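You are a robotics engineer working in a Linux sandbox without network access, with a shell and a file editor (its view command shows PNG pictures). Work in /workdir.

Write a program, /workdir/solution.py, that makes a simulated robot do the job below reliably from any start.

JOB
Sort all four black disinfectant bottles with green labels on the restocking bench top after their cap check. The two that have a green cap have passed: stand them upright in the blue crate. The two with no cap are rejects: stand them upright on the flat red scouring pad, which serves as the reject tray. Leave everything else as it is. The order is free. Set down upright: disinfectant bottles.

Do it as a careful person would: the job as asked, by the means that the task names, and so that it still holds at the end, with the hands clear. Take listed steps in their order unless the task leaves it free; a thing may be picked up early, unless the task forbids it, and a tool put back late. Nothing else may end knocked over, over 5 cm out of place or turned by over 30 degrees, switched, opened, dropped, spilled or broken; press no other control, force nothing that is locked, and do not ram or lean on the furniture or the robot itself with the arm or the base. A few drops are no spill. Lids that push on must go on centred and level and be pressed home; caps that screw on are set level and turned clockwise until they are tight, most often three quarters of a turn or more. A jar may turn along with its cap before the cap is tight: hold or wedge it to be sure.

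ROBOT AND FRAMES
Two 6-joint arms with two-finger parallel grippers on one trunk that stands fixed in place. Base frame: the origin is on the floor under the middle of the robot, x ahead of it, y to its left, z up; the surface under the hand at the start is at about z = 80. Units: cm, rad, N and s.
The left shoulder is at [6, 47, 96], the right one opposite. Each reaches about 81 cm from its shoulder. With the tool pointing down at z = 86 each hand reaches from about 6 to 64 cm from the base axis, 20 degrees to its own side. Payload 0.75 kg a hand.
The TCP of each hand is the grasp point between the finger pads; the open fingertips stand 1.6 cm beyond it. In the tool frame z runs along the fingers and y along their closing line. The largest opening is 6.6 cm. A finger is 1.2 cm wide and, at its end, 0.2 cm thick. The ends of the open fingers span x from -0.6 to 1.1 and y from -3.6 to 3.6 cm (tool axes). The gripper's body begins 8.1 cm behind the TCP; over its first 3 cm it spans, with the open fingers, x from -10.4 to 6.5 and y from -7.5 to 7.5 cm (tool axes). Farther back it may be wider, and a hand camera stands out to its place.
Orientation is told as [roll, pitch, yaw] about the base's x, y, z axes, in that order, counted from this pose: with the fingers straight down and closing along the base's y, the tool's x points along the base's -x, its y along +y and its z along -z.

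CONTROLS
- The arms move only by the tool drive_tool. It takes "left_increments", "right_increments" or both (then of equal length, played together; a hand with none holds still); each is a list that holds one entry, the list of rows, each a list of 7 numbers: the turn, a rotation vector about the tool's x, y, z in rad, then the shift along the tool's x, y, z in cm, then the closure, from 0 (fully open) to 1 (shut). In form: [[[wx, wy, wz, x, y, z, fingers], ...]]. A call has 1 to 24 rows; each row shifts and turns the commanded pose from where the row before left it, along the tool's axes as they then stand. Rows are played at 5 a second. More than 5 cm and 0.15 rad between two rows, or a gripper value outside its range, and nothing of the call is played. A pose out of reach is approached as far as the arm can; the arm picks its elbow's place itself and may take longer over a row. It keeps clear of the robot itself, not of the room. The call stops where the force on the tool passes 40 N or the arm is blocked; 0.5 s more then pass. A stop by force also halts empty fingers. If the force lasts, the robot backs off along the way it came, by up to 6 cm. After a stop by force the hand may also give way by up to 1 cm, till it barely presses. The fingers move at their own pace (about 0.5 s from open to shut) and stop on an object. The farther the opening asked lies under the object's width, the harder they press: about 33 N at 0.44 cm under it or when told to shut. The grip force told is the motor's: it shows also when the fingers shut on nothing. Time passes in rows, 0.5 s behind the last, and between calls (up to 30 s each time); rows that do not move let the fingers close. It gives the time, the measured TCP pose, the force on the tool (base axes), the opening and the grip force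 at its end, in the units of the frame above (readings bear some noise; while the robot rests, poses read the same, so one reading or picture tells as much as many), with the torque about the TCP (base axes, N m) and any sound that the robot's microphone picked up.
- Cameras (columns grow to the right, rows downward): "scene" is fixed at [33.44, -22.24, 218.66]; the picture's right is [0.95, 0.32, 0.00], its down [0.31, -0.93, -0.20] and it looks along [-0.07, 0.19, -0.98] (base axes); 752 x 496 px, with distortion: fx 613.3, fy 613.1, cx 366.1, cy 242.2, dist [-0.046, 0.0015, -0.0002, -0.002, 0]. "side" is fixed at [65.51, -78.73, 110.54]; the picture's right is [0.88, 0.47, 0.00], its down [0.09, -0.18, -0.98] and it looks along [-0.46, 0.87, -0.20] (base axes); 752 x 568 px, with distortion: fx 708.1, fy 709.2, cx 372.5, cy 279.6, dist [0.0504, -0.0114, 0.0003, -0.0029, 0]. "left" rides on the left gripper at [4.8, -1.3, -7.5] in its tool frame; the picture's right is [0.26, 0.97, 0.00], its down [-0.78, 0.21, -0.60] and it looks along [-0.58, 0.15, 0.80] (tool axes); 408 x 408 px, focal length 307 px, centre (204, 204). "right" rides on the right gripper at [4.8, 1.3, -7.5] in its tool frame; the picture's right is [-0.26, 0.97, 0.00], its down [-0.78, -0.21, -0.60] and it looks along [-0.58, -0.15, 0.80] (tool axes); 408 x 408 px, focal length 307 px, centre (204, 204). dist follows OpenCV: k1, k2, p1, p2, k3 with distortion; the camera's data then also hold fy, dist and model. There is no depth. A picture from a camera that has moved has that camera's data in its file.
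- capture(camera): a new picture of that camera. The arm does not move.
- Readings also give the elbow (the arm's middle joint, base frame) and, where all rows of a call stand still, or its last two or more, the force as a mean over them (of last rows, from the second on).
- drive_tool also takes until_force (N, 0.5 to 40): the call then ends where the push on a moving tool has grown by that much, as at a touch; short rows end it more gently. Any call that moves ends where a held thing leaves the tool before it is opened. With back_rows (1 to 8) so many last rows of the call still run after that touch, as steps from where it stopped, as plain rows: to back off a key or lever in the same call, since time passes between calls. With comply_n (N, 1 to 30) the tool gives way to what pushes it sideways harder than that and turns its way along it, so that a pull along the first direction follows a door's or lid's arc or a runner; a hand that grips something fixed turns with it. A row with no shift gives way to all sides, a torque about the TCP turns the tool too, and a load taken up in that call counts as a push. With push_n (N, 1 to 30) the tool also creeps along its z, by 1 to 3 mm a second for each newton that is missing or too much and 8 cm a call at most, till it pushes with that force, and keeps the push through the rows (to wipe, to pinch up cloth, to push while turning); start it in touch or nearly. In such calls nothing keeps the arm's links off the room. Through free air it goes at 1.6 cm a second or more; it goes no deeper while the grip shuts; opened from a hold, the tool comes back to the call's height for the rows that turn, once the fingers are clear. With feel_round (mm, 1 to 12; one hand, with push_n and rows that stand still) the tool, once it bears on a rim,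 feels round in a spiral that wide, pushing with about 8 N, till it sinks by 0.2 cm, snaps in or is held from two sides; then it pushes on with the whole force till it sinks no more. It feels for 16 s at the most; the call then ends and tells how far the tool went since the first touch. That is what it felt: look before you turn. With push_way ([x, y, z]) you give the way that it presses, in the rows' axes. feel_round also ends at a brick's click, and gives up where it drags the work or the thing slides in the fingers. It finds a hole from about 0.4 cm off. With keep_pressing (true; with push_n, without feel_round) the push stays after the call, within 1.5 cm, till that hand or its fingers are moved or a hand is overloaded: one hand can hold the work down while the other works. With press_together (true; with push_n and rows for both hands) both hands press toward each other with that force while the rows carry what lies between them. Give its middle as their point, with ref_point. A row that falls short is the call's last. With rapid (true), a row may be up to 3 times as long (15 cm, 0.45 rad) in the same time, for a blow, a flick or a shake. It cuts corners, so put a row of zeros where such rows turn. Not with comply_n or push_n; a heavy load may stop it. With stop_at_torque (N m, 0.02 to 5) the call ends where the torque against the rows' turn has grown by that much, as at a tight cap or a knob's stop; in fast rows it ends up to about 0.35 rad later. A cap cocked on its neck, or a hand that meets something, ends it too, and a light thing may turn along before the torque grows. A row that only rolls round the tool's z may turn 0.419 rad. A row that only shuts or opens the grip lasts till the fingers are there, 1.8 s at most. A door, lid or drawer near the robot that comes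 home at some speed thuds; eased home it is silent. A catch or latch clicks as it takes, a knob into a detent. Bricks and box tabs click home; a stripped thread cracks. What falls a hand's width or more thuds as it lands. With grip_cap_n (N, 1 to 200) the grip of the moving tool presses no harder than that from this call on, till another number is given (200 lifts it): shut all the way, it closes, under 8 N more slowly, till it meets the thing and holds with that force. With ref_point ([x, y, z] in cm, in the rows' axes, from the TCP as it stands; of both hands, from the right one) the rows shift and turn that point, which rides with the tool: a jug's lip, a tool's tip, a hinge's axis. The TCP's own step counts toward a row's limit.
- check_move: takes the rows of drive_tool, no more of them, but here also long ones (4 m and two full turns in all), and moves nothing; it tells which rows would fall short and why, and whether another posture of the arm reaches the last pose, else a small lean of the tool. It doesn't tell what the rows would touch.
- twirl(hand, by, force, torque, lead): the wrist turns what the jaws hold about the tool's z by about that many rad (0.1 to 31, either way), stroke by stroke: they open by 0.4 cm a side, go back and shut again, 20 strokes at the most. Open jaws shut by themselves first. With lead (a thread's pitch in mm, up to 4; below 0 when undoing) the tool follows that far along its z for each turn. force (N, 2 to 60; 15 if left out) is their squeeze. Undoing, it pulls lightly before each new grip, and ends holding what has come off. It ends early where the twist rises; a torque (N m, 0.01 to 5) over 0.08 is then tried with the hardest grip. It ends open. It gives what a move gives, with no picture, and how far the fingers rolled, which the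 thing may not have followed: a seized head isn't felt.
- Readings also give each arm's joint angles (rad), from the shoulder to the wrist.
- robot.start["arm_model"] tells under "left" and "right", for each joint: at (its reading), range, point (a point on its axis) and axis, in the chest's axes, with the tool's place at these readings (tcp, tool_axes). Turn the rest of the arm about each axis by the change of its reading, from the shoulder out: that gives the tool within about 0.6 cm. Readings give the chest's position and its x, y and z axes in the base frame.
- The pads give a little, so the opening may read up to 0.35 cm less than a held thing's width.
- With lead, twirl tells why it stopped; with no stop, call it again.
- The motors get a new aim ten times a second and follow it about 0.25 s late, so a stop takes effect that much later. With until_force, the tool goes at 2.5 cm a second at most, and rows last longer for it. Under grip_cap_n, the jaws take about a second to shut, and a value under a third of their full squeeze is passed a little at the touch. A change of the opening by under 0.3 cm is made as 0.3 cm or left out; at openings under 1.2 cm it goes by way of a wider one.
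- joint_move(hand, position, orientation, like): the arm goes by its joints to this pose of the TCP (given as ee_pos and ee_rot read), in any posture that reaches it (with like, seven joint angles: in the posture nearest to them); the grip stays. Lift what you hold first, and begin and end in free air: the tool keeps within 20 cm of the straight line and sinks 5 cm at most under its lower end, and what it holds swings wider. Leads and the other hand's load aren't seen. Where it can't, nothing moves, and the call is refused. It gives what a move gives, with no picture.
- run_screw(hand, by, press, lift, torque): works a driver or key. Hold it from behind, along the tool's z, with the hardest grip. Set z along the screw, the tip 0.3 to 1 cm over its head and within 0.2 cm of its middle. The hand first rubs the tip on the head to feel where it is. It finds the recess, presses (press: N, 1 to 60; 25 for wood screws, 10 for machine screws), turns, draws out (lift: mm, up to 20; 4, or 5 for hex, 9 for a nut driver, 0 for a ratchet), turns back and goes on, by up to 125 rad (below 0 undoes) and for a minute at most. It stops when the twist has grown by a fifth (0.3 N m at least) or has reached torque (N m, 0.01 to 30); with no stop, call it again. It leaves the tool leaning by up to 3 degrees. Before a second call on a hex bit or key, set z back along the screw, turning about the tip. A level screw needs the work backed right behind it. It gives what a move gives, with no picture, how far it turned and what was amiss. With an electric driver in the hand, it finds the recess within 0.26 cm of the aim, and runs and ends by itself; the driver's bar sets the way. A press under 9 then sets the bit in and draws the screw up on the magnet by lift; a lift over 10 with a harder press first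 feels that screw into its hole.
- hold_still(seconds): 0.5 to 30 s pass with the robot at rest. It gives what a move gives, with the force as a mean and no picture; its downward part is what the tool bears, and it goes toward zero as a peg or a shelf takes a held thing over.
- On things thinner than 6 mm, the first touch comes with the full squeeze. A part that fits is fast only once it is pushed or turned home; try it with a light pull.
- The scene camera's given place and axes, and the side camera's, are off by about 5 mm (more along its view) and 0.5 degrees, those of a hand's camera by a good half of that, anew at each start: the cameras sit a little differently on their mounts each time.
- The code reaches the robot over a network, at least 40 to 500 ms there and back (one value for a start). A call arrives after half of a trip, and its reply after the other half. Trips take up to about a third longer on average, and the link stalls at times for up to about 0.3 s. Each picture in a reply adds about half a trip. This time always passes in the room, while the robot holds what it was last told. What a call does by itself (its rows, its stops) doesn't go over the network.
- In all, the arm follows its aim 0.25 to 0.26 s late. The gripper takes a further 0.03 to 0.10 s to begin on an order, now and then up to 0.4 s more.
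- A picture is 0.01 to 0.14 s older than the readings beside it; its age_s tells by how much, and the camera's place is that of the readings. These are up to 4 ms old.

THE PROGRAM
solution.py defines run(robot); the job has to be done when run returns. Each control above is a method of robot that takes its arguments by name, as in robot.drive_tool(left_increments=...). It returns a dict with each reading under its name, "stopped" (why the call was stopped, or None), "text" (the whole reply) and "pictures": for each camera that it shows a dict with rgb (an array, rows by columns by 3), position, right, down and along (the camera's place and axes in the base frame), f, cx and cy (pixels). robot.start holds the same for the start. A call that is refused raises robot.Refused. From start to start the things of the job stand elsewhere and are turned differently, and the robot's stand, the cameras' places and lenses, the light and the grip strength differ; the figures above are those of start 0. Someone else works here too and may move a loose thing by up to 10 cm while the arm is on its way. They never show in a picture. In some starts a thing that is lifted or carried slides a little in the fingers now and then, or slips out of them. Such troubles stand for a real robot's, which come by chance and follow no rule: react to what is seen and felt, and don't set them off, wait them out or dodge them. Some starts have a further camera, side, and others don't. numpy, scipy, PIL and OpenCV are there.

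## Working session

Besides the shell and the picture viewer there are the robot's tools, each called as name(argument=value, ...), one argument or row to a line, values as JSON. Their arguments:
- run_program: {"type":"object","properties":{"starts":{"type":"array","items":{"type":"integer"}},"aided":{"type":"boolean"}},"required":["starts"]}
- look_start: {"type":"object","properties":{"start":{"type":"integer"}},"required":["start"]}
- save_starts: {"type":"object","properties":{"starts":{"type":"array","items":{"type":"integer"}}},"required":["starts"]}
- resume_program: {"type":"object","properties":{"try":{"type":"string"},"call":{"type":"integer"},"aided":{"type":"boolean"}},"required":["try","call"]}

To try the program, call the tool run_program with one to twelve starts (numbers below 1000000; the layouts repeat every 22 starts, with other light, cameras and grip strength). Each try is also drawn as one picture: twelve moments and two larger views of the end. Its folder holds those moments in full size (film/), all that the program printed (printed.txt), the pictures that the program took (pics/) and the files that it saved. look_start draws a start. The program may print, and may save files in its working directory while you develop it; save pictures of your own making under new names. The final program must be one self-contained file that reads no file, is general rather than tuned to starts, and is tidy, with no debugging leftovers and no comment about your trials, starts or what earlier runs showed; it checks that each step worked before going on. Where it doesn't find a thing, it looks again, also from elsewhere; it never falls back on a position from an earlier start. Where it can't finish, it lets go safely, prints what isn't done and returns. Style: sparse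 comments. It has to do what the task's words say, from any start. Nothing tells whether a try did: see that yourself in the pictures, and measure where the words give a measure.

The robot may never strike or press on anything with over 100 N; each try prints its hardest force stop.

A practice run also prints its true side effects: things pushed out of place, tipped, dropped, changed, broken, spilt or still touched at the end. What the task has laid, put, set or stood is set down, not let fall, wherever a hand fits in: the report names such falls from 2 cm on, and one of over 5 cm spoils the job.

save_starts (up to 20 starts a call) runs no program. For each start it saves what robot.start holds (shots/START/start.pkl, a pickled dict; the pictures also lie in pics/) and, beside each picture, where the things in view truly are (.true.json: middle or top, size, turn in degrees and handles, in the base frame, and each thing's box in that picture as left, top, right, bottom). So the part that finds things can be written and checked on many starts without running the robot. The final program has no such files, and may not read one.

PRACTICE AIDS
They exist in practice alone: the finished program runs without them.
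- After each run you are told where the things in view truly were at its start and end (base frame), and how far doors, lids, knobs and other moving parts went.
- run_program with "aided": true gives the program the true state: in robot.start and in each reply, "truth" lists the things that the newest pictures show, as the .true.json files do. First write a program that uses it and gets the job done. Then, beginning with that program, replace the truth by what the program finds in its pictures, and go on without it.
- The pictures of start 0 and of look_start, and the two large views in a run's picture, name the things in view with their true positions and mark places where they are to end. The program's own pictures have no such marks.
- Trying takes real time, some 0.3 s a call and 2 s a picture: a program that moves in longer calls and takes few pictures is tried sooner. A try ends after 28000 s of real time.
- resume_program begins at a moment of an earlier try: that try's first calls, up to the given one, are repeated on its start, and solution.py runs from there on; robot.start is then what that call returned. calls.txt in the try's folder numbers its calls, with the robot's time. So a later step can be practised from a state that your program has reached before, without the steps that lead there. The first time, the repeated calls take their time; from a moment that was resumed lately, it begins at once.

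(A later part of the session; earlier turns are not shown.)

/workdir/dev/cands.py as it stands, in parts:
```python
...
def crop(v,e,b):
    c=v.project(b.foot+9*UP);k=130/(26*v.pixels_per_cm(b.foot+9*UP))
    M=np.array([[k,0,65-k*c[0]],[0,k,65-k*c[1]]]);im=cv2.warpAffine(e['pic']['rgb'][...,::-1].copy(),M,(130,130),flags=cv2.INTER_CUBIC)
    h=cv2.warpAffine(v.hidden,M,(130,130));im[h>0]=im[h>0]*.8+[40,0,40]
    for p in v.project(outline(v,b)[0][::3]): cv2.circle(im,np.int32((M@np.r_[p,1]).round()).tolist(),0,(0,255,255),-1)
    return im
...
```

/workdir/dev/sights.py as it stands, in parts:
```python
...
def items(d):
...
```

run_program(
  starts=[172,173,174,175,176,177,178,179,180,181,182,183],
)

```text
start 172: the program ran to its end; ended at 242 s after 166 calls; force stops 0; side effects: none; picture: runs/039_start172/film.png
truly, at the start (base frame, cm): pine disinfectant bottle middle [32.8, 6.4, 89.3], turned 119.0 degrees; crate top [63.4, 24.8, 81.2], turned 21.0 degrees; pine disinfectant bottle middle [35.7, -12.1, 89.3], turned -70.0 degrees; pine disinfectant bottle middle [49.0, -17.2, 89.3], turned -88.0 degrees; scouring pad middle [69.0, -25.7, 80.5], turned -11.0 degrees; pine disinfectant bottle middle [40.2, -32.9, 89.3], turned 122.0 degrees; pine disinfectant cap middle [32.8, 6.4, 97.9], turned 119.0 degrees; pine disinfectant cap middle [35.7, -12.1, 97.9], turned -70.0 degrees
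truly, at the end (base frame, cm): pine disinfectant bottle middle [53.0, 25.7, 90.5], turned 151.0 degrees; crate top [63.4, 24.8, 81.2], turned 21.0 degrees; pine disinfectant bottle middle [68.0, 26.5, 90.5], turned -21.0 degrees; pine disinfectant bottle middle [64.9, -26.2, 90.1], turned -104.0 degrees; scouring pad middle [69.1, -25.6, 80.4], turned -11.0 degrees; pine disinfectant bottle middle [72.1, -24.8, 90.1], turned 118.0 degrees; pine disinfectant cap middle [53.0, 25.7, 99.1], turned 151.0 degrees; bathroom cleaner cap middle [60.0, -65.0, 104.0], turned -95.0 degrees
truly, parts that move: print key slides from 0 (shut) to 4 (open) mm: -0 at the start, -0 to -0 on the way, -0 at the end; kitchen scale tare button slides from 0 (shut) to 2 (open) mm: -0 at the start, -0 to -0 on the way, -0 at the end; clear key slides from 0 (shut) to 4 (open) mm: -0 at the start, -0 to -0 on the way, -0 at the end; checker power switch turns from 8 (shut) to -8 (open) degrees: -8 at the start, -8 to -8 on the way, -8 at the end; floor soap pump slides from 0 (shut) to 30 (open) mm: -0 at the start, -0 to -0 on the way, -0 at the end; label printer lid turns from 0 (shut) to 105 (open) degrees: -0 at the start, -0 to -0 on the way, -0 at the end; checker wall switch turns from 8 (shut) to -8 (open) degrees: -8 at the start, -8 to -8 on the way, -8 at the end
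The capped bottles stand in the crate and the open ones on the pad.

start 173: the program ran to its end; ended at 217 s after 159 calls; force stops 0; side effects: none; picture: runs/039_start173/film.png
truly, at the start (base frame, cm): pine disinfectant bottle middle [39.1, 26.3, 89.3], turned -159.0 degrees; crate top [62.0, 32.9, 81.2], turned -93.0 degrees; pine disinfectant bottle middle [43.4, 5.0, 89.3], turned -48.0 degrees; pine disinfectant bottle middle [41.8, -4.9, 89.3], turned 148.0 degrees; scouring pad middle [58.9, -17.6, 80.5], turned 136.0 degrees; pine disinfectant bottle middle [45.0, -24.3, 89.3], turned -83.0 degrees; pine disinfectant cap middle [39.1, 26.3, 97.9], turned -159.0 degrees; pine disinfectant cap middle [43.4, 5.0, 97.9], turned -48.0 degrees; plastic crate middle [62.0, 32.9, 86.0], turned -93.0 degrees
truly, at the end (base frame, cm): pine disinfectant bottle middle [62.1, 38.3, 90.5], turned -136.0 degrees; crate top [62.0, 32.9, 81.2], turned -93.0 degrees; pine disinfectant bottle middle [56.4, 27.7, 90.5], turned -21.0 degrees; pine disinfectant bottle middle [61.9, -19.9, 90.0], turned 128.0 degrees; scouring pad middle [59.0, -17.6, 80.4], turned 136.0 degrees; pine disinfectant bottle middle [55.1, -15.7, 90.0], turned -81.0 degrees; pine disinfectant cap middle [56.4, 27.7, 99.1], turned -21.0 degrees; pine disinfectant cap middle [62.1, 38.3, 99.1], turned -136.0 degrees; bathroom cleaner cap middle [65.0, -60.0, 104.0], turned -95.0 degrees
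truly, parts that move: kitchen scale tare button slides from 0 (shut) to 2 (open) mm: -0 at the start, -0 to -0 on the way, -0 at the end; print key slides from 0 (shut) to 4 (open) mm: -0 at the start, -0 to -0 on the way, -0 at the end
The capped bottles stand in the crate and the open ones on the pad.

start 174: the program ran to its end; ended at 413 s after 212 calls; force stops 0; side effects: none; picture: runs/039_start174/film.png
truly, at the start (base frame, cm): pine disinfectant bottle middle [33.6, 28.1, 89.3], turned -155.0 degrees; crate top [56.0, 17.9, 81.2], turned -90.0 degrees; pine disinfectant bottle middle [36.5, -10.9, 89.3], turned -174.0 degrees; pine disinfectant bottle middle [46.6, -16.9, 89.3], turned 76.0 degrees; scouring pad middle [63.4, -10.0, 80.5], turned -106.0 degrees; pine disinfectant bottle middle [41.1, -27.5, 89.3], turned 161.0 degrees; pine disinfectant cap middle [36.5, -10.9, 97.9], turned -174.0 degrees; pine disinfectant cap middle [33.6, 28.1, 97.9], turned -155.0 degrees; plastic crate middle [56.0, 17.9, 86.0], turned -90.0 degrees
truly, at the end (base frame, cm): pine disinfectant bottle middle [51.2, 22.7, 90.5], turned -149.0 degrees; pine disinfectant bottle middle [56.1, 11.8, 90.5], turned -148.0 degrees; pine disinfectant bottle middle [63.8, -14.0, 90.1], turned 65.0 degrees; scouring pad middle [63.4, -10.0, 80.4], turned -106.0 degrees; pine disinfectant bottle middle [63.4, -5.0, 90.0], turned 170.0 degrees; bathroom cleaner cap middle [55.0, -60.0, 104.0], turned -95.0 degrees; pine disinfectant cap middle [51.2, 22.7, 99.1], turned -149.0 degrees; bathroom cleaner bottle middle [55.0, -60.0, 92.1], turned -95.0 degrees; toilet cleaner cap middle [56.4, -72.2, 101.1], turned -85.0 degrees
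truly, parts that move: print key slides from 0 (shut) to 4 (open) mm: -0 at the start, -0 to -0 on the way, -0 at the end; kitchen scale tare button slides from 0 (shut) to 2 (open) mm: -0 at the start, -0 to -0 on the way, -0 at the end; clear key slides from 0 (shut) to 4 (open) mm: -0 at the start, -0 to -0 on the way, -0 at the end; checker power switch turns from 8 (shut) to -8 (open) degrees: -8 at the start, -8 to -8 on the way, -8 at the end; floor soap pump slides from 0 (shut) to 30 (open) mm: -0 at the start, -0 to -0 on the way, -0 at the end
Looking again: stopped in row 9 (right hand): the held thing left the tool; the commanded pose is now the measured one
Looking again: stopped in row 8 (right hand): the held thing left the tool; the commanded pose is now the measured one
The capped bottles stand in the crate and the open ones on the pad.

start 175: the program ran to its end; ended at 290 s after 172 calls; force stops 0; side effects: none; picture: runs/039_start175/film.png
truly, at the start (base frame, cm): pine disinfectant bottle middle [32.4, 20.5, 89.3], turned 40.0 degrees; crate top [55.4, 19.8, 81.2], turned 85.0 degrees; pine disinfectant bottle middle [29.3, 9.5, 89.3], turned -62.0 degrees; pine disinfectant bottle middle [38.5, -4.8, 89.3], turned 19.0 degrees; scouring pad middle [55.9, -12.3, 80.5], turned 99.0 degrees; pine disinfectant bottle middle [28.2, -4.8, 89.3], turned -59.0 degrees; pine disinfectant cap middle [32.4, 20.5, 97.9], turned 40.0 degrees; pine disinfectant cap middle [29.3, 9.5, 97.9], turned -62.0 degrees; plastic crate middle [55.4, 19.8, 86.0], turned 85.0 degrees
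truly, at the end (base frame, cm): pine disinfectant bottle middle [55.4, 25.4, 90.5], turned 62.0 degrees; crate top [55.4, 19.8, 81.2], turned 85.0 degrees; pine disinfectant bottle middle [54.7, 15.2, 90.5], turned -36.0 degrees; pine disinfectant bottle middle [55.7, -15.9, 90.0], turned -1.0 degrees; scouring pad middle [56.0, -12.3, 80.4], turned 99.0 degrees; pine disinfectant bottle middle [56.1, -7.8, 90.0], turned -75.0 degrees; bathroom cleaner cap middle [55.0, -65.0, 104.0], turned -95.0 degrees; pine disinfectant cap middle [55.4, 25.4, 99.1], turned 62.0 degrees; bathroom cleaner bottle middle [55.0, -65.0, 92.1], turned -95.0 degrees; toilet cleaner cap middle [56.4, -77.2, 101.1], turned -85.0 degrees; pine disinfectant cap middle [54.7, 15.2, 99.1], turned -36.0 degrees
truly, parts that move: kitchen scale tare button slides from 0 (shut) to 2 (open) mm: -0 at the start, -0 to -0 on the way, -0 at the end; floor soap pump slides from 0 (shut) to 30 (open) mm: -0 at the start, -0 to -0 on the way, -0 at the end; print key slides from 0 (shut) to 4 (open) mm: -0 at the start, -0 to -0 on the way, -0 at the end; clear key slides from 0 (shut) to 4 (open) mm: -0 at the start, -0 to -0 on the way, -0 at the end; checker power switch turns from 8 (shut) to -8 (open) degrees: -8 at the start, -8 to -8 on the way, -8 at the end
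Looking again: no free place can be reached with this grip
The capped bottles stand in the crate and the open ones on the pad.

start 176: the program ran to its end; ended at 225 s after 155 calls; force stops 0; side effects: none; picture: runs/039_start176/film.png
truly, at the start (base frame, cm): pine disinfectant bottle middle [27.2, 32.2, 89.3], turned 85.0 degrees; crate top [48.5, 18.4, 81.2], turned 90.0 degrees; pine disinfectant bottle middle [29.9, 2.4, 89.3], turned -165.0 degrees; pine disinfectant bottle middle [29.6, -6.7, 89.3], turned -13.0 degrees; scouring pad middle [45.7, -10.4, 80.5], turned -49.0 degrees; pine disinfectant bottle middle [32.3, -29.0, 89.3], turned -145.0 degrees; pine disinfectant cap middle [29.9, 2.4, 97.9], turned -165.0 degrees; pine disinfectant cap middle [27.2, 32.2, 97.9], turned 85.0 degrees; plastic crate middle [48.5, 18.4, 86.0], turned 90.0 degrees; measuring jug middle [69.8, 5.0, 87.2], turned 90.0 degrees; kitchen scale tare button middle [69.7, -22.5, 81.9], slid to -0.0 (shut 0.0, open 0.2)
truly, at the end (base frame, cm): pine disinfectant bottle middle [48.8, 23.9, 90.5], turned 92.0 degrees; crate top [48.5, 18.4, 81.2], turned 90.0 degrees; pine disinfectant bottle middle [48.4, 12.8, 90.5], turned -141.0 degrees; pine disinfectant bottle middle [47.2, -13.8, 90.1], turned -30.0 degrees; scouring pad middle [45.8, -10.3, 80.4], turned -49.0 degrees; pine disinfectant bottle middle [43.0, -7.3, 90.1], turned -133.0 degrees; bathroom cleaner cap middle [55.0, -60.0, 104.0], turned -95.0 degrees; pine disinfectant cap middle [48.8, 23.9, 99.1], turned 92.0 degrees; bathroom cleaner bottle middle [55.0, -60.0, 92.1], turned -95.0 degrees; toilet cleaner cap middle [56.4, -72.2, 101.1], turned -85.0 degrees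; pine disinfectant cap middle [48.4, 12.8, 99.1], turned -141.0 degrees
truly, parts that move: kitchen scale tare button slides from 0 (shut) to 2 (open) mm: -0 at the start, -0 to -0 on the way, -0 at the end; print key slides from 0 (shut) to 4 (open) mm: -0 at the start, -0 to -0 on the way, -0 at the end; clear key slides from 0 (shut) to 4 (open) mm: -0 at the start, -0 to -0 on the way, -0 at the end; floor soap pump slides from 0 (shut) to 30 (open) mm: -0 at the start, -0 to -0 on the way, -0 at the end
The capped bottles stand in the crate and the open ones on the pad.

start 177: the program ran to its end; ended at 221 s after 164 calls; force stops 0; side effects: none; picture: runs/039_start177/film.png
truly, at the start (base frame, cm): pine disinfectant bottle middle [36.1, 17.2, 89.3], turned 158.0 degrees; crate top [56.0, 24.5, 81.2], turned -90.0 degrees; pine disinfectant bottle middle [31.3, 7.8, 89.3], turned 23.0 degrees; pine disinfectant bottle middle [42.5, 0.0, 89.3], turned 77.0 degrees; scouring pad middle [50.6, -22.2, 80.5], turned -115.0 degrees; pine disinfectant bottle middle [34.9, -14.0, 89.3], turned 48.0 degrees; pine disinfectant cap middle [36.1, 17.2, 97.9], turned 158.0 degrees; pine disinfectant cap middle [31.3, 7.8, 97.9], turned 23.0 degrees; plastic crate middle [56.0, 24.5, 86.0], turned -90.0 degrees
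truly, at the end (base frame, cm): pine disinfectant bottle middle [56.0, 29.3, 90.5], turned -178.0 degrees; crate top [56.0, 24.5, 81.2], turned -90.0 degrees; pine disinfectant bottle middle [51.6, 18.9, 90.5], turned 48.0 degrees; pine disinfectant bottle middle [50.4, -25.8, 90.0], turned 51.0 degrees; scouring pad middle [50.6, -22.2, 80.4], turned -115.0 degrees; pine disinfectant bottle middle [52.3, -19.0, 90.0], turned 30.0 degrees; bathroom cleaner cap middle [55.0, -65.0, 104.0], turned -95.0 degrees; pine disinfectant cap middle [56.0, 29.3, 99.1], turned -178.0 degrees; pine disinfectant cap middle [51.6, 18.9, 99.1], turned 48.0 degrees; bathroom cleaner bottle middle [55.0, -65.0, 92.1], turned -95.0 degrees
truly, parts that move: kitchen scale tare button slides from 0 (shut) to 2 (open) mm: -0 at the start, -0 to -0 on the way, -0 at the end; floor soap pump slides from 0 (shut) to 30 (open) mm: -0 at the start, -0 to -0 on the way, -0 at the end; print key slides from 0 (shut) to 4 (open) mm: -0 at the start, -0 to -0 on the way, -0 at the end; clear key slides from 0 (shut) to 4 (open) mm: -0 at the start, -0 to -0 on the way, -0 at the end
The capped bottles stand in the crate and the open ones on the pad.

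start 178: the program ran to its end; ended at 256 s after 156 calls; force stops 0; side effects: none; picture: runs/039_start178/film.png
truly, at the start (base frame, cm): pine disinfectant bottle middle [29.4, 15.7, 89.3], turned 73.0 degrees; crate top [56.0, 22.8, 81.2], turned -90.0 degrees; pine disinfectant bottle middle [29.4, 4.8, 89.3], turned 150.0 degrees; pine disinfectant bottle middle [47.1, -0.5, 89.3], turned -75.0 degrees; scouring pad middle [60.7, -13.7, 80.5], turned 22.0 degrees; pine disinfectant bottle middle [40.9, -16.8, 89.3], turned -68.0 degrees; pine disinfectant cap middle [29.4, 15.7, 97.9], turned 73.0 degrees; pine disinfectant cap middle [29.4, 4.8, 97.9], turned 150.0 degrees; plastic crate middle [56.0, 22.8, 86.0], turned -90.0 degrees; measuring jug middle [77.5, 5.9, 87.2], turned 90.0 degrees
truly, at the end (base frame, cm): pine disinfectant bottle middle [52.0, 17.1, 90.5], turned 94.0 degrees; crate top [56.0, 22.8, 81.2], turned -90.0 degrees; pine disinfectant bottle middle [56.1, 28.2, 90.5], turned -170.0 degrees; pine disinfectant bottle middle [64.4, -11.3, 90.1], turned -91.0 degrees; scouring pad middle [60.8, -13.6, 80.4], turned 22.0 degrees; pine disinfectant bottle middle [57.8, -16.0, 90.1], turned -77.0 degrees; bathroom cleaner cap middle [55.0, -65.0, 104.0], turned -95.0 degrees; pine disinfectant cap middle [56.1, 28.2, 99.1], turned -170.0 degrees; pine disinfectant cap middle [52.0, 17.1, 99.1], turned 94.0 degrees; bathroom cleaner bottle middle [55.0, -65.0, 92.1], turned -95.0 degrees
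truly, parts that move: kitchen scale tare button slides from 0 (shut) to 2 (open) mm: -0 at the start, -0 to -0 on the way, -0 at the end; floor soap pump slides from 0 (shut) to 30 (open) mm: -0 at the start, -0 to -0 on the way, -0 at the end; print key slides from 0 (shut) to 4 (open) mm: -0 at the start, -0 to -0 on the way, -0 at the end
The capped bottles stand in the crate and the open ones on the pad.

start 179: the program ran to its end; ended at 269 s after 175 calls; force stops 0; side effects: none; picture: runs/039_start179/film.png
truly, at the start (base frame, cm): pine disinfectant bottle middle [30.6, 27.3, 89.3], turned 108.0 degrees; crate top [54.4, 27.0, 81.2], turned 82.0 degrees; pine disinfectant bottle middle [27.8, 16.3, 89.3], turned 13.0 degrees; pine disinfectant bottle middle [33.9, 0.3, 89.3], turned -94.0 degrees; scouring pad middle [63.4, -7.3, 80.5], turned -169.0 degrees; pine disinfectant bottle middle [31.6, -24.9, 89.3], turned -100.0 degrees; pine disinfectant cap middle [30.6, 27.3, 97.9], turned 108.0 degrees; pine disinfectant cap middle [27.8, 16.3, 97.9], turned 13.0 degrees; plastic crate middle [54.4, 27.0, 86.0], turned 82.0 degrees
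truly, at the end (base frame, cm): pine disinfectant bottle middle [53.6, 21.6, 90.5], turned 119.0 degrees; crate top [54.4, 27.0, 81.2], turned 82.0 degrees; pine disinfectant bottle middle [55.3, 32.7, 90.5], turned 51.0 degrees; pine disinfectant bottle middle [67.4, -4.9, 90.0], turned -120.0 degrees; scouring pad middle [63.4, -7.3, 80.4], turned -169.0 degrees; pine disinfectant bottle middle [59.8, -8.3, 90.0], turned -108.0 degrees; bathroom cleaner cap middle [55.0, -60.0, 104.0], turned -95.0 degrees; pine disinfectant cap middle [55.3, 32.7, 99.1], turned 51.0 degrees; pine disinfectant cap middle [53.6, 21.6, 99.1], turned 119.0 degrees; bathroom cleaner bottle middle [55.0, -60.0, 92.1], turned -95.0 degrees; toilet cleaner cap middle [56.4, -72.2, 101.1], turned -85.0 degrees; plastic crate middle [54.4, 27.0, 86.0], turned 82.0 degrees
truly, parts that move: kitchen scale tare button slides from 0 (shut) to 2 (open) mm: -0 at the start, -0 to -0 on the way, -0 at the end; floor soap pump slides from 0 (shut) to 30 (open) mm: -0 at the start, -0 to -0 on the way, -0 at the end; print key slides from 0 (shut) to 4 (open) mm: -0 at the start, -0 to -0 on the way, -0 at the end; clear key slides from 0 (shut) to 4 (open) mm: -0 at the start, -0 to -0 on the way, -0 at the end; checker power switch turns from 8 (shut) to -8 (open) degrees: -8 at the start, -8 to -8 on the way, -8 at the end
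Looking again: the two cameras disagree on the bottle's place
Looking again: the two cameras disagree on the bottle's place
The capped bottles stand in the crate and the open ones on the pad.

start 180: the program ran to its end; ended at 283 s after 193 calls; force stops 0; side effects: none; picture: runs/039_start180/film.png
truly, at the start (base frame, cm): pine disinfectant bottle middle [34.4, 25.8, 89.3], turned -89.0 degrees; crate top [56.0, 23.1, 81.2], turned -91.0 degrees; pine disinfectant bottle middle [48.3, 1.0, 89.3], turned -6.0 degrees; pine disinfectant bottle middle [33.7, -14.1, 89.3], turned -110.0 degrees; scouring pad middle [49.0, -17.4, 80.5], turned -121.0 degrees; pine disinfectant bottle middle [42.5, -34.6, 89.3], turned -32.0 degrees; pine disinfectant cap middle [34.4, 25.8, 97.9], turned -89.0 degrees; pine disinfectant cap middle [48.3, 1.0, 97.9], turned -6.0 degrees; plastic crate middle [56.0, 23.1, 86.0], turned -91.0 degrees
truly, at the end (base frame, cm): pine disinfectant bottle middle [55.5, 29.2, 90.5], turned -71.0 degrees; crate top [56.0, 23.1, 81.2], turned -91.0 degrees; pine disinfectant bottle middle [56.0, 17.6, 90.5], turned 11.0 degrees; pine disinfectant bottle middle [45.8, -20.2, 90.0], turned -124.0 degrees; scouring pad middle [49.1, -17.4, 80.4], turned -121.0 degrees; pine disinfectant bottle middle [51.6, -15.3, 90.0], turned -13.0 degrees; pine disinfectant cap middle [55.5, 29.2, 99.1], turned -71.0 degrees; bathroom cleaner cap middle [55.0, -70.0, 104.0], turned -95.0 degrees; pine disinfectant cap middle [56.0, 17.6, 99.1], turned 11.0 degrees
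truly, parts that move: print key slides from 0 (shut) to 4 (open) mm: -0 at the start, -0 to -0 on the way, -0 at the end; kitchen scale tare button slides from 0 (shut) to 2 (open) mm: -0 at the start, -0 to -0 on the way, -0 at the end; clear key slides from 0 (shut) to 4 (open) mm: -0 at the start, -0 to -0 on the way, -0 at the end; checker power switch turns from 8 (shut) to -8 (open) degrees: -8 at the start, -8 to -8 on the way, -8 at the end; floor soap pump slides from 0 (shut) to 30 (open) mm: -0 at the start, -0 to -0 on the way, -0 at the end
The capped bottles stand in the crate and the open ones on the pad.

start 181: the program ran to its end; ended at 301 s after 177 calls; force stops 1, the hardest at 40 N; side effects: none; picture: runs/039_start181/film.png
truly, at the start (base frame, cm): pine disinfectant bottle middle [33.5, 16.0, 89.3], turned 67.0 degrees; crate top [63.5, 24.0, 81.2], turned -163.0 degrees; pine disinfectant bottle middle [33.2, -2.4, 89.3], turned -135.0 degrees; pine disinfectant bottle middle [31.9, -19.3, 89.3], turned -10.0 degrees; scouring pad middle [52.9, -11.3, 80.5], turned 61.0 degrees; pine disinfectant bottle middle [47.3, -27.5, 89.3], turned 132.0 degrees; pine disinfectant cap middle [33.5, 16.0, 97.9], turned 67.0 degrees; pine disinfectant cap middle [33.2, -2.4, 97.9], turned -135.0 degrees; plastic crate middle [63.5, 24.0, 86.0], turned -163.0 degrees
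truly, at the end (base frame, cm): pine disinfectant bottle middle [56.8, 26.3, 90.5], turned 93.0 degrees; crate top [63.5, 24.0, 81.2], turned -163.0 degrees; pine disinfectant bottle middle [55.1, 17.2, 90.5], turned -105.0 degrees; pine disinfectant bottle middle [55.8, -9.0, 90.1], turned -19.0 degrees; scouring pad middle [53.0, -11.2, 80.4], turned 61.0 degrees; pine disinfectant bottle middle [50.1, -14.9, 90.1], turned 143.0 degrees; bathroom cleaner cap middle [55.0, -65.0, 104.0], turned -95.0 degrees; pine disinfectant cap middle [56.8, 26.3, 99.1], turned 93.0 degrees; bathroom cleaner bottle middle [55.0, -65.0, 92.1], turned -95.0 degrees; pine disinfectant cap middle [55.1, 17.2, 99.1], turned -105.0 degrees
truly, parts that move: kitchen scale tare button slides from 0 (shut) to 2 (open) mm: -0 at the start, -0 to -0 on the way, -0 at the end; print key slides from 0 (shut) to 4 (open) mm: -0 at the start, -0 to -0 on the way, -0 at the end; clear key slides from 0 (shut) to 4 (open) mm: -0 at the start, -0 to -0 on the way, -0 at the end; checker power switch turns from 8 (shut) to -8 (open) degrees: -8 at the start, -8 to -8 on the way, -8 at the end; floor soap pump slides from 0 (shut) to 30 (open) mm: -0 at the start, -0 to -0 on the way, -0 at the end
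Looking again: the two cameras disagree on the bottle's place
Looking again: stopped in row 6 (right hand): the held thing left the tool; the commanded pose is now the measured one
Still holding the bottle: stopped in row 2 (left hand): the force on the tool passed its limit at 40 N (the readings are from after the stop); the commanded pose is now the measured one
The capped bottles stand in the crate and the open ones on the pad.

start 182: the program ran to its end; ended at 348 s after 190 calls; force stops 0; side effects: none; picture: runs/039_start182/film.png
truly, at the start (base frame, cm): pine disinfectant bottle middle [32.3, 25.2, 89.3], turned -69.0 degrees; crate top [53.3, 22.0, 81.2], turned -90.0 degrees; pine disinfectant bottle middle [33.8, 2.9, 89.3], turned 164.0 degrees; pine disinfectant bottle middle [39.4, -14.5, 89.3], turned -158.0 degrees; scouring pad middle [54.9, -22.8, 80.5], turned 0.0 degrees; pine disinfectant bottle middle [41.8, -24.0, 89.3], turned -154.0 degrees; pine disinfectant cap middle [33.8, 2.9, 97.9], turned 164.0 degrees; pine disinfectant cap middle [32.3, 25.2, 97.9], turned -69.0 degrees; plastic crate middle [53.3, 22.0, 86.0], turned -90.0 degrees; measuring jug middle [74.8, 5.0, 87.2], turned 90.0 degrees
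truly, at the end (base frame, cm): pine disinfectant bottle middle [48.4, 16.5, 90.5], turned -58.0 degrees; crate top [53.3, 22.0, 81.2], turned -90.0 degrees; pine disinfectant bottle middle [54.1, 27.2, 90.5], turned -161.0 degrees; pine disinfectant bottle middle [57.9, -22.0, 90.1], turned -179.0 degrees; scouring pad middle [54.9, -22.8, 80.4], turned -1.0 degrees; pine disinfectant bottle middle [50.9, -24.0, 90.1], turned -157.0 degrees; pine disinfectant cap middle [54.1, 27.2, 99.1], turned -161.0 degrees; bathroom cleaner cap middle [60.0, -60.0, 104.0], turned -95.0 degrees; pine disinfectant cap middle [48.4, 16.5, 99.1], turned -58.0 degrees; bathroom cleaner bottle middle [60.0, -60.0, 92.1], turned -95.0 degrees
truly, parts that move: kitchen scale tare button slides from 0 (shut) to 2 (open) mm: -0 at the start, -0 to -0 on the way, -0 at the end; print key slides from 0 (shut) to 4 (open) mm: -0 at the start, -0 to -0 on the way, -0 at the end; clear key slides from 0 (shut) to 4 (open) mm: -0 at the start, -0 to -0 on the way, -0 at the end; checker power switch turns from 8 (shut) to -8 (open) degrees: -8 at the start, -8 to -8 on the way, -8 at the end
Looking again: the two cameras disagree on the bottle's place
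Looking again: stopped in row 5 (left hand): the held thing left the tool; the commanded pose is now the measured one
The capped bottles stand in the crate and the open ones on the pad.

start 183: the program ran to its end; ended at 231 s after 152 calls; force stops 0; side effects: none; picture: runs/039_start183/film.png
truly, at the start (base frame, cm): pine disinfectant bottle middle [32.6, 24.4, 89.3], turned 72.0 degrees; crate top [60.9, 25.0, 81.2], turned -15.0 degrees; pine disinfectant bottle middle [38.4, -5.1, 89.3], turned 120.0 degrees; pine disinfectant bottle middle [45.5, -14.9, 89.3], turned -10.0 degrees; scouring pad middle [55.9, -32.9, 80.5], turned 171.0 degrees; pine disinfectant bottle middle [36.9, -40.6, 89.3], turned -159.0 degrees; pine disinfectant cap middle [32.6, 24.4, 97.9], turned 72.0 degrees; pine disinfectant cap middle [38.4, -5.1, 97.9], turned 120.0 degrees; plastic crate middle [60.9, 25.0, 86.0], turned -15.0 degrees
truly, at the end (base frame, cm): pine disinfectant bottle middle [56.7, 31.8, 90.5], turned 95.0 degrees; crate top [60.9, 25.0, 81.2], turned -15.0 degrees; pine disinfectant bottle middle [51.0, 24.3, 90.5], turned 151.0 degrees; pine disinfectant bottle middle [59.1, -35.2, 90.1], turned -37.0 degrees; scouring pad middle [56.0, -32.9, 80.4], turned 171.0 degrees; pine disinfectant bottle middle [52.6, -31.5, 90.1], turned -153.0 degrees; pine disinfectant cap middle [51.0, 24.3, 99.1], turned 151.0 degrees; pine disinfectant cap middle [56.7, 31.8, 99.1], turned 95.0 degrees; bathroom cleaner cap middle [60.0, -60.0, 104.0], turned -95.0 degrees; bathroom cleaner bottle middle [60.0, -60.0, 92.1], turned -95.0 degrees
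truly, parts that move: kitchen scale tare button slides from 0 (shut) to 2 (open) mm: -0 at the start, -0 to -0 on the way, -0 at the end; print key slides from 0 (shut) to 4 (open) mm: -0 at the start, -0 to -0 on the way, -0 at the end; clear key slides from 0 (shut) to 4 (open) mm: -0 at the start, -0 to -0 on the way, -0 at the end; checker power switch turns from 8 (shut) to -8 (open) degrees: -8 at the start, -8 to -8 on the way, -8 at the end
Looking again: the two cameras disagree on the bottle's place
The capped bottles stand in the crate and the open ones on the pad.
```

```bash
cd /workdir && python - <<'E'
import numpy as np
D={172:((69.1,-25.6,-11),[(64.9,-26.2),(72.1,-24.8)],(63.4,24.8,21),[(53.0,25.7),(68.0,26.5)]),
173:((59.0,-17.6,136),[(61.9,-19.9),(55.1,-15.7)],(62.0,32.9,-93),[(62.1,38.3),(56.4,27.7)]),
174:((63.4,-10.0,-106),[(63.8,-14.0),(63.4,-5.0)],(56,17.9,-90),[(51.2,22.7),(56.1,11.8)]),
175:((56.0,-12.3,99),[(55.7,-15.9),(56.1,-7.8)],(55.4,19.8,85),[(55.4,25.4),(54.7,15.2)]),
176:((45.8,-10.3,-49),[(47.2,-13.8),(43.0,-7.3)],(48.5,18.4,90),[(48.8,23.9),(48.4,12.8)]),
177:((50.6,-22.2,-115),[(50.4,-25.8),(52.3,-19.0)],(56,24.5,-90),[(56,29.3),(51.6,18.9)]),
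178:((60.8,-13.6,22),[(64.4,-11.3),(57.8,-16.0)],(56,22.8,-90),[(52,17.1),(56.1,28.2)]),
179:((63.4,-7.3,-169),[(67.4,-4.9),(59.8,-8.3)],(54.4,27,82),[(53.6,21.6),(55.3,32.7)]),
180:((49.1,-17.4,-121),[(45.8,-20.2),(51.6,-15.3)],(56,23.1,-91),[(55.5,29.2),(56,17.6)]),
181:((53.0,-11.2,61),[(55.8,-9.0),(50.1,-14.9)],(63.5,24,-163),[(56.8,26.3),(55.1,17.2)]),
182:((54.9,-22.8,-1),[(57.9,-22.0),(50.9,-24.0)],(53.3,22,-90),[(48.4,16.5),(54.1,27.2)]),
183:((56.0,-32.9,171),[(59.1,-35.2),(52.6,-31.5)],(60.9,25,-15),[(56.7,31.8),(51.0,24.3)])}
def m(f,half,p):
    a=np.radians(f[2]);R=np.array([[np.cos(a),np.sin(a)],[-np.sin(a),np.cos(a)]])
    return round(float((np.array(half)-abs(R@(np.array(p)-f[:2]))).min()),1)
for s,(pad,ob,cr,cb) in D.items():
    print(s,'pad',[m(pad,(7.5,5),p) for p in ob],'crate',[m(cr,(15.1,11.1),p) for p in cb])
E
cat runs/039_start181/calls.txt | cut -c1-220 | grep -n -i -B6 -A8 "limit\|force stop" | head -60; ls runs/039_start181
```

```text
172 pad [3.5, 3.6] crate [5.7, 10.2]
173 pad [3.8, 3.4] crate [9.7, 5.8]
174 pad [3.5, 2.7] crate [6.3, 9.0]
175 pad [4.0, 3.1] crate [9.5, 10.5]
176 pad [3.8, 3.4] crate [9.6, 9.5]
177 pad [3.7, 3.9] crate [10.3, 6.7]
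178 pad [3.3, 3.8] crate [7.1, 9.7]
179 pad [3.1, 3.8] crate [9.6, 9.3]
180 pad [3.4, 3.9] crate [9.0, 9.6]
181 pad [3.6, 2.9] crate [6.9, 5.1]
182 pad [4.1, 3.5] crate [6.2, 9.9]
183 pad [3.2, 3.9] crate [5.6, 5.7]
calls.txt
film
film.png
pics
printed.txt
solution.py
```

View /workdir/runs/039_start181/film.png

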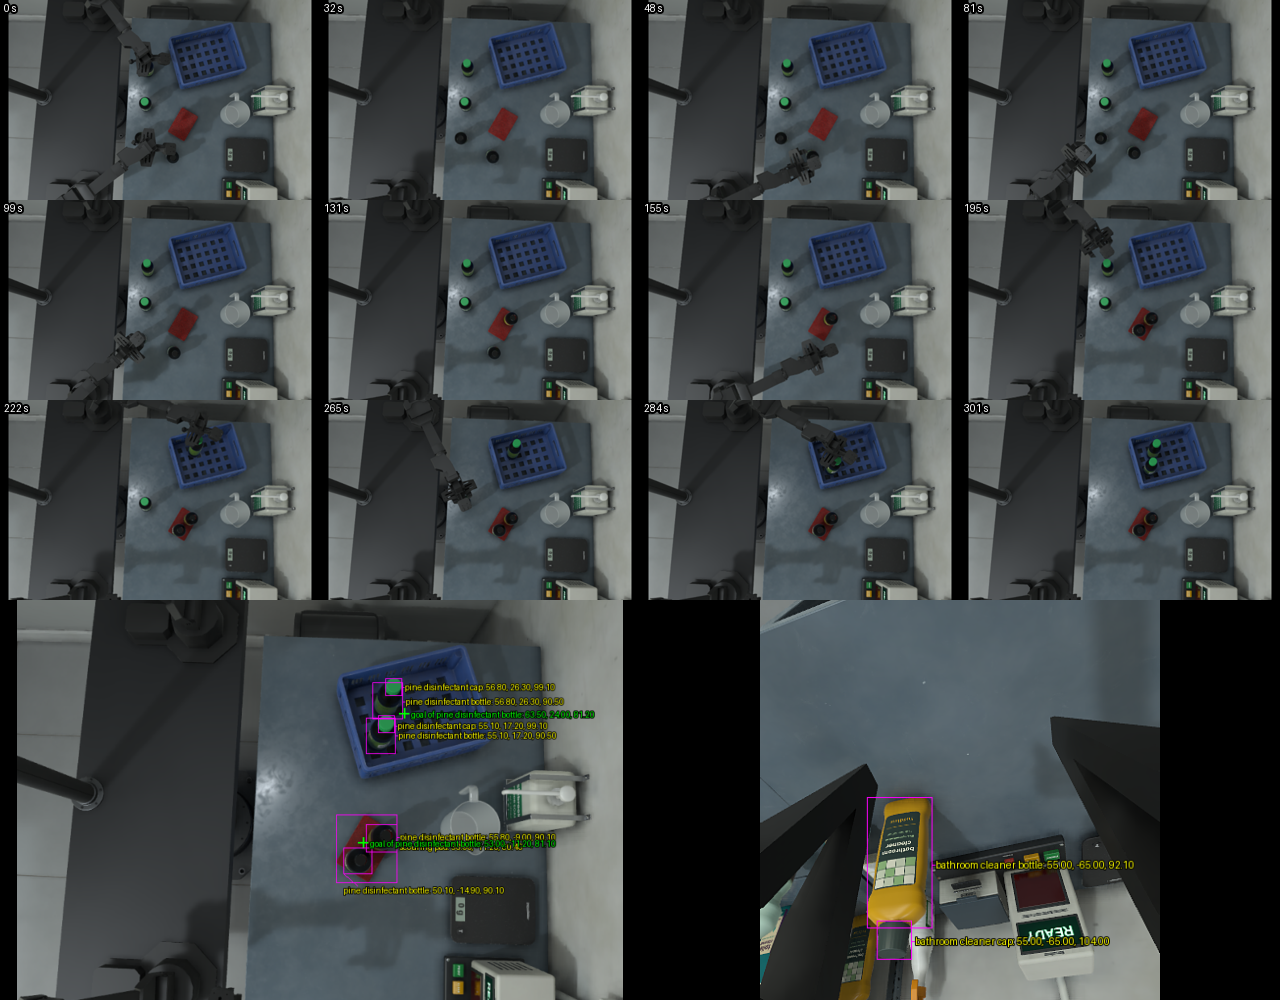

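View /workdir/runs/039_start174/film.png

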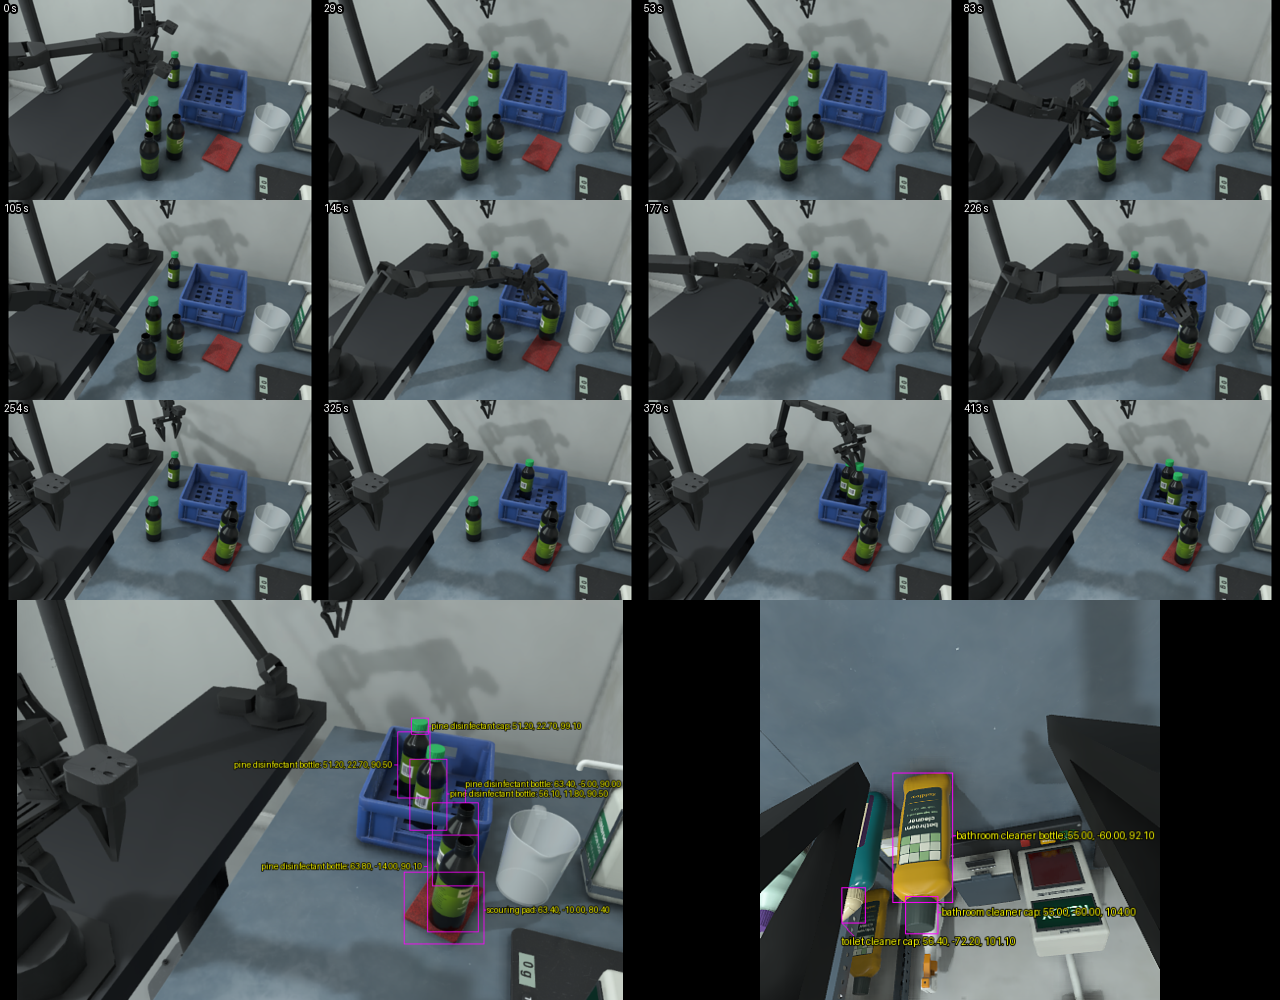

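View /workdir/runs/039_start182/film.png

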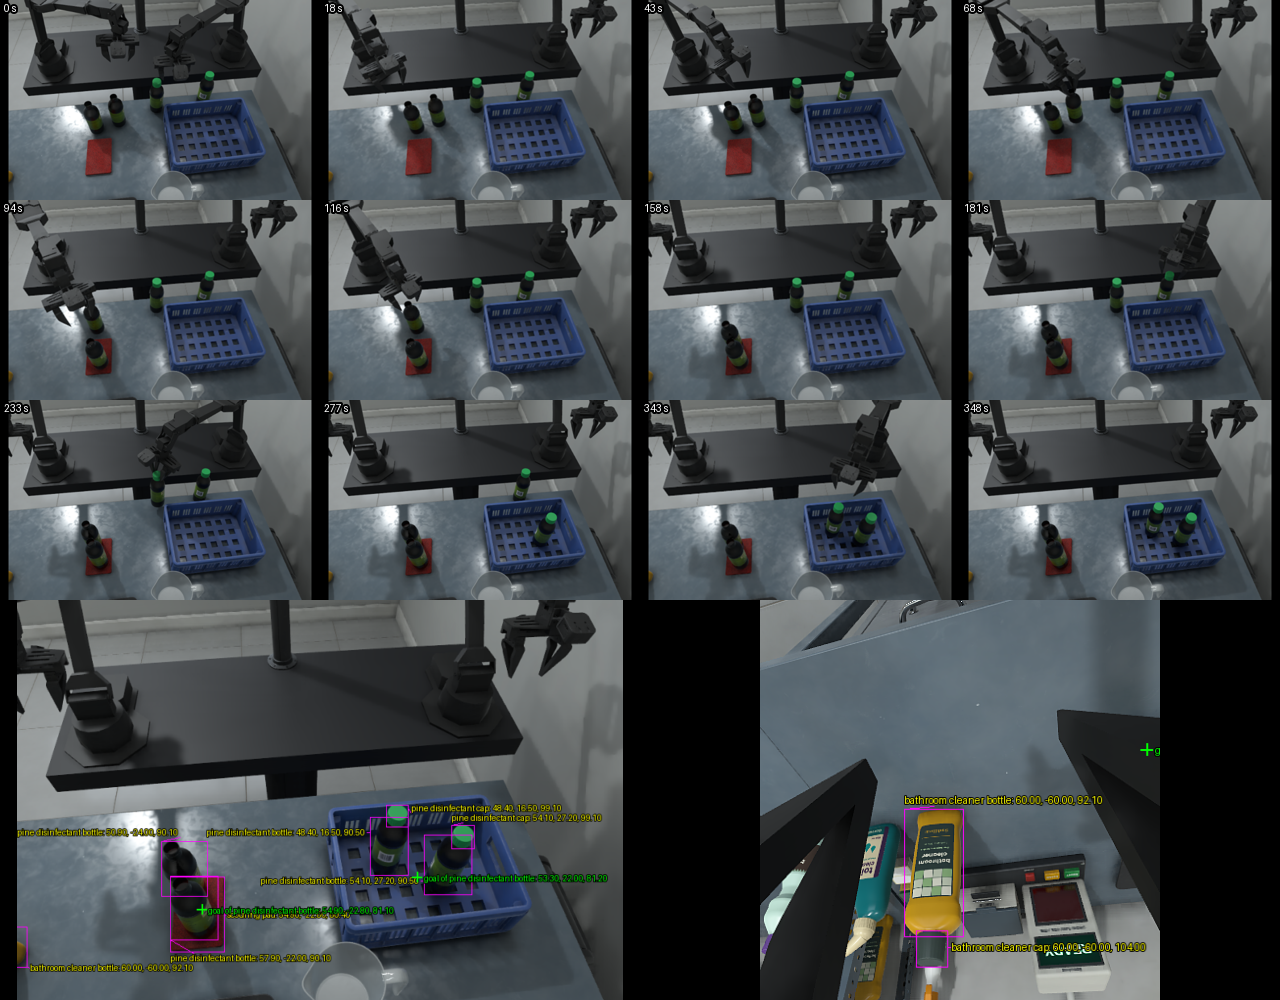

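```bash
cd /workdir && sed -n '105,177p' runs/039_start181/calls.txt | cut -c1-200; ls runs/039_start181/pics | grep png | tail -32 | tr '\n' ' '; cmp solution.py runs/039_start181/solution.py && echo same
```

```text
105 182.9 s drive_tool
106 183.2 s capture
107 195.1 s drive_tool
108 195.3 s capture
109 195.9 s capture
110 199.2 s drive_tool
111 200.4 s drive_tool
112 200.6 s capture
113 203.1 s drive_tool
114 204.2 s drive_tool
115 204.4 s capture
116 206.2 s drive_tool
117 207.3 s drive_tool
118 209.9 s drive_tool
119 210.1 s capture
120 210.6 s capture
121 215.0 s drive_tool
122 215.2 s capture
123 218.1 s drive_tool
124 218.3 s capture
125 221.5 s drive_tool
126 221.7 s capture
127 222.3 s capture
128 225.0 s drive_tool
129 225.9 s drive_tool
130 226.8 s drive_tool
131 227.8 s drive_tool
132 228.7 s drive_tool
133 229.7 s drive_tool
134 230.6 s drive_tool
135 232.0 s drive_tool
136 232.2 s capture
137 235.5 s drive_tool
138 239.4 s drive_tool
139 239.7 s capture
140 248.7 s drive_tool
141 249.0 s capture
142 249.5 s capture
143 253.0 s drive_tool
144 254.4 s drive_tool
145 254.7 s capture
146 257.1 s drive_tool
147 258.3 s drive_tool
148 258.5 s capture
149 260.7 s drive_tool
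150 261.8 s drive_tool
151 264.3 s drive_tool
152 264.5 s capture
153 265.0 s capture
154 270.4 s drive_tool
155 270.7 s capture
156 273.6 s drive_tool
157 273.8 s capture
158 276.6 s drive_tool
159 276.8 s capture
160 278.8 s drive_tool
161 279.0 s capture
162 280.9 s drive_tool
163 281.1 s capture
164 283.8 s drive_tool
165 284.1 s capture
166 286.6 s drive_tool
167 287.5 s drive_tool
168 288.4 s drive_tool
169 289.4 s drive_tool
170 290.3 s drive_tool
171 291.2 s drive_tool
172 292.5 s drive_tool
173 292.7 s capture
174 295.9 s drive_tool
175 300.1 s drive_tool
176 301.0 s joint_move
177 301.3 s capture
107_right.png 108_scene.png 110_right.png 111_scene.png 123_right.png 127_scene.png 130_left.png 131_scene.png 134_left.png 137_left.png 142_left.png 143_scene.png 145_left.png 147_left.png 149_left.png 151_scene.png 160_left.png 164_scene.png 166_left.png 167_scene.png 170_left.png 173_left.png 178_left.png 179_scene.png 181_left.png 183_left.png 185_left.png 187_left.png 190_scene.png 192_scene.png 200_left.png 205_scene.png same
```

```bash
cd /workdir && cat > solution.py <<'E'
def run(robot):
    s = robot.start
    print({k: s.get(k) for k in ("time", "stopped", "left_ee_pos", "left_ee_rot", "left_force", "left_ft_torque", "left_width", "left_joint angles", "left_elbow")})
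E
python - <<'E'
from PIL import Image
d='/workdir/runs/039_start181/pics/'
im=Image.new('RGB',(1224,816))
for i,n in enumerate(['185_left','187_left','200_left']): im.paste(Image.open(d+n+'.png'),(408*i,0))
for i,n in enumerate(['190_scene','192_scene','205_scene']):
    a=Image.open(d+n+'.png'); w,h=a.size
    im.paste(a.crop((int(.42*w),0,int(.42*w)+h*6//10,h*6//10)).resize((408,408)),(408*i,408))
im.save('/workdir/dev/stop181.png')
E
```

```text
(no output)
```

resume_program(
  try="039_start181",
  call=162,
)

```text
start 181: the program ran to its end; ended at 281 s after 0 calls; force stops 0; side effects: pine/cap is still touched; picture: runs/040_start181/film.png
truly, at the start (base frame, cm): pine disinfectant bottle middle [33.5, 16.0, 89.3], turned 67.0 degrees; crate top [63.5, 24.0, 81.2], turned -163.0 degrees; pine disinfectant bottle middle [33.2, -2.4, 89.3], turned -135.0 degrees; pine disinfectant bottle middle [31.9, -19.3, 89.3], turned -10.0 degrees; scouring pad middle [52.9, -11.3, 80.5], turned 61.0 degrees; pine disinfectant bottle middle [47.3, -27.5, 89.3], turned 132.0 degrees; pine disinfectant cap middle [33.5, 16.0, 97.9], turned 67.0 degrees; pine disinfectant cap middle [33.2, -2.4, 97.9], turned -135.0 degrees; plastic crate middle [63.5, 24.0, 86.0], turned -163.0 degrees
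truly, at the end (base frame, cm): pine disinfectant bottle middle [56.8, 26.3, 90.5], turned 93.0 degrees; crate top [63.5, 24.0, 81.2], turned -163.0 degrees; pine disinfectant bottle middle [56.0, 16.2, 95.3], turned -105.0 degrees; pine disinfectant bottle middle [55.8, -9.0, 90.1], turned -19.0 degrees; scouring pad middle [53.0, -11.2, 80.4], turned 61.0 degrees; pine disinfectant bottle middle [50.1, -14.9, 90.1], turned 143.0 degrees; pine disinfectant cap middle [56.3, 16.1, 103.9], turned -105.0 degrees; pine disinfectant cap middle [56.8, 26.3, 99.1], turned 93.0 degrees; plastic crate middle [63.5, 24.0, 86.0], turned -163.0 degrees; measuring jug middle [77.5, -4.1, 87.2], turned 90.0 degrees; bathroom cleaner cap middle [55.0, -65.0, 104.0], turned -95.0 degrees; floor soap pump middle [91.1, 1.0, 105.3], slid to -0.0 (shut 0.0, open 3.0); bathroom cleaner bottle middle [55.0, -65.0, 92.1], turned -95.0 degrees
truly, parts that move: kitchen scale tare button slides from 0 (shut) to 2 (open) mm: -0 at the start, -0 to -0 on the way, -0 at the end; print key slides from 0 (shut) to 4 (open) mm: -0 at the start, -0 to -0 on the way, -0 at the end; clear key slides from 0 (shut) to 4 (open) mm: -0 at the start, -0 to -0 on the way, -0 at the end; checker power switch turns from 8 (shut) to -8 (open) degrees: -8 at the start, -8 to -8 on the way, -8 at the end; floor soap pump slides from 0 (shut) to 30 (open) mm: -0 at the start, -0 to -0 on the way, -0 at the end
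{'time': 280.9, 'stopped': None, 'left_ee_pos': [55.92, 16.16, 104.3], 'left_ee_rot': [0.0, -0.375, -0.557], 'left_force': [-12.7, 7.4, -16.1], 'left_ft_torque': [-0.19, -0.36, 0.02], 'left_width': 3.43, 'left_joint angles': [0.553, 0.602, 0.0, 0.782, 0.002, 1.384, -0.003], 'left_elbow': [24.61, 35.5, 117.31]}
```

resume_program(
  try="039_start181",
  call=164,
)

```text
start 181: the program ran to its end; ended at 284 s after 0 calls; force stops 1, the hardest at 40 N; side effects: pine/cap is still touched; pine/cap does not stay where it was left; picture: runs/041_start181/film.png
truly, at the start (base frame, cm): pine disinfectant bottle middle [33.5, 16.0, 89.3], turned 67.0 degrees; crate top [63.5, 24.0, 81.2], turned -163.0 degrees; pine disinfectant bottle middle [33.2, -2.4, 89.3], turned -135.0 degrees; pine disinfectant bottle middle [31.9, -19.3, 89.3], turned -10.0 degrees; scouring pad middle [52.9, -11.3, 80.5], turned 61.0 degrees; pine disinfectant bottle middle [47.3, -27.5, 89.3], turned 132.0 degrees; pine disinfectant cap middle [33.5, 16.0, 97.9], turned 67.0 degrees; pine disinfectant cap middle [33.2, -2.4, 97.9], turned -135.0 degrees; plastic crate middle [63.5, 24.0, 86.0], turned -163.0 degrees
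truly, at the end (base frame, cm): pine disinfectant bottle middle [56.8, 26.3, 90.5], turned 93.0 degrees; crate top [63.5, 24.0, 81.2], turned -163.0 degrees; pine disinfectant bottle middle [56.1, 16.7, 94.5], turned -105.0 degrees; pine disinfectant bottle middle [55.8, -9.0, 90.1], turned -19.0 degrees; scouring pad middle [53.0, -11.2, 80.4], turned 61.0 degrees; pine disinfectant bottle middle [50.1, -14.9, 90.1], turned 143.0 degrees; pine disinfectant cap middle [56.4, 16.5, 103.1], turned -105.0 degrees; plastic crate middle [63.5, 24.0, 86.0], turned -163.0 degrees; measuring jug middle [77.5, -4.1, 87.2], turned 90.0 degrees; bathroom cleaner cap middle [55.0, -65.0, 104.0], turned -95.0 degrees; floor soap pump middle [91.1, 1.0, 105.3], slid to -0.0 (shut 0.0, open 3.0); bathroom cleaner bottle middle [55.0, -65.0, 92.1], turned -95.0 degrees
truly, parts that move: floor soap pump slides from 0 (shut) to 30 (open) mm: -0 at the start, -0 to -0 on the way, -0 at the end
{'time': 283.8, 'stopped': 'stopped in row 2 (left hand): the force on the tool passed its limit at 40 N (the readings are from after the stop); the commanded pose is now the measured one', 'left_ee_pos': [56.06, 16.58, 103.52], 'left_ee_rot': [0.0, -0.363, -0.55], 'left_force': [7.3, -4.4, 2.1], 'left_ft_torque': [0.13, 0.14, 0.0], 'left_width': 3.42, 'left_joint angles': [0.546, 0.602, 0.0, 0.806, 0.002, 1.372, -0.005], 'left_elbow': [24.71, 35.6, 117.41]}
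```

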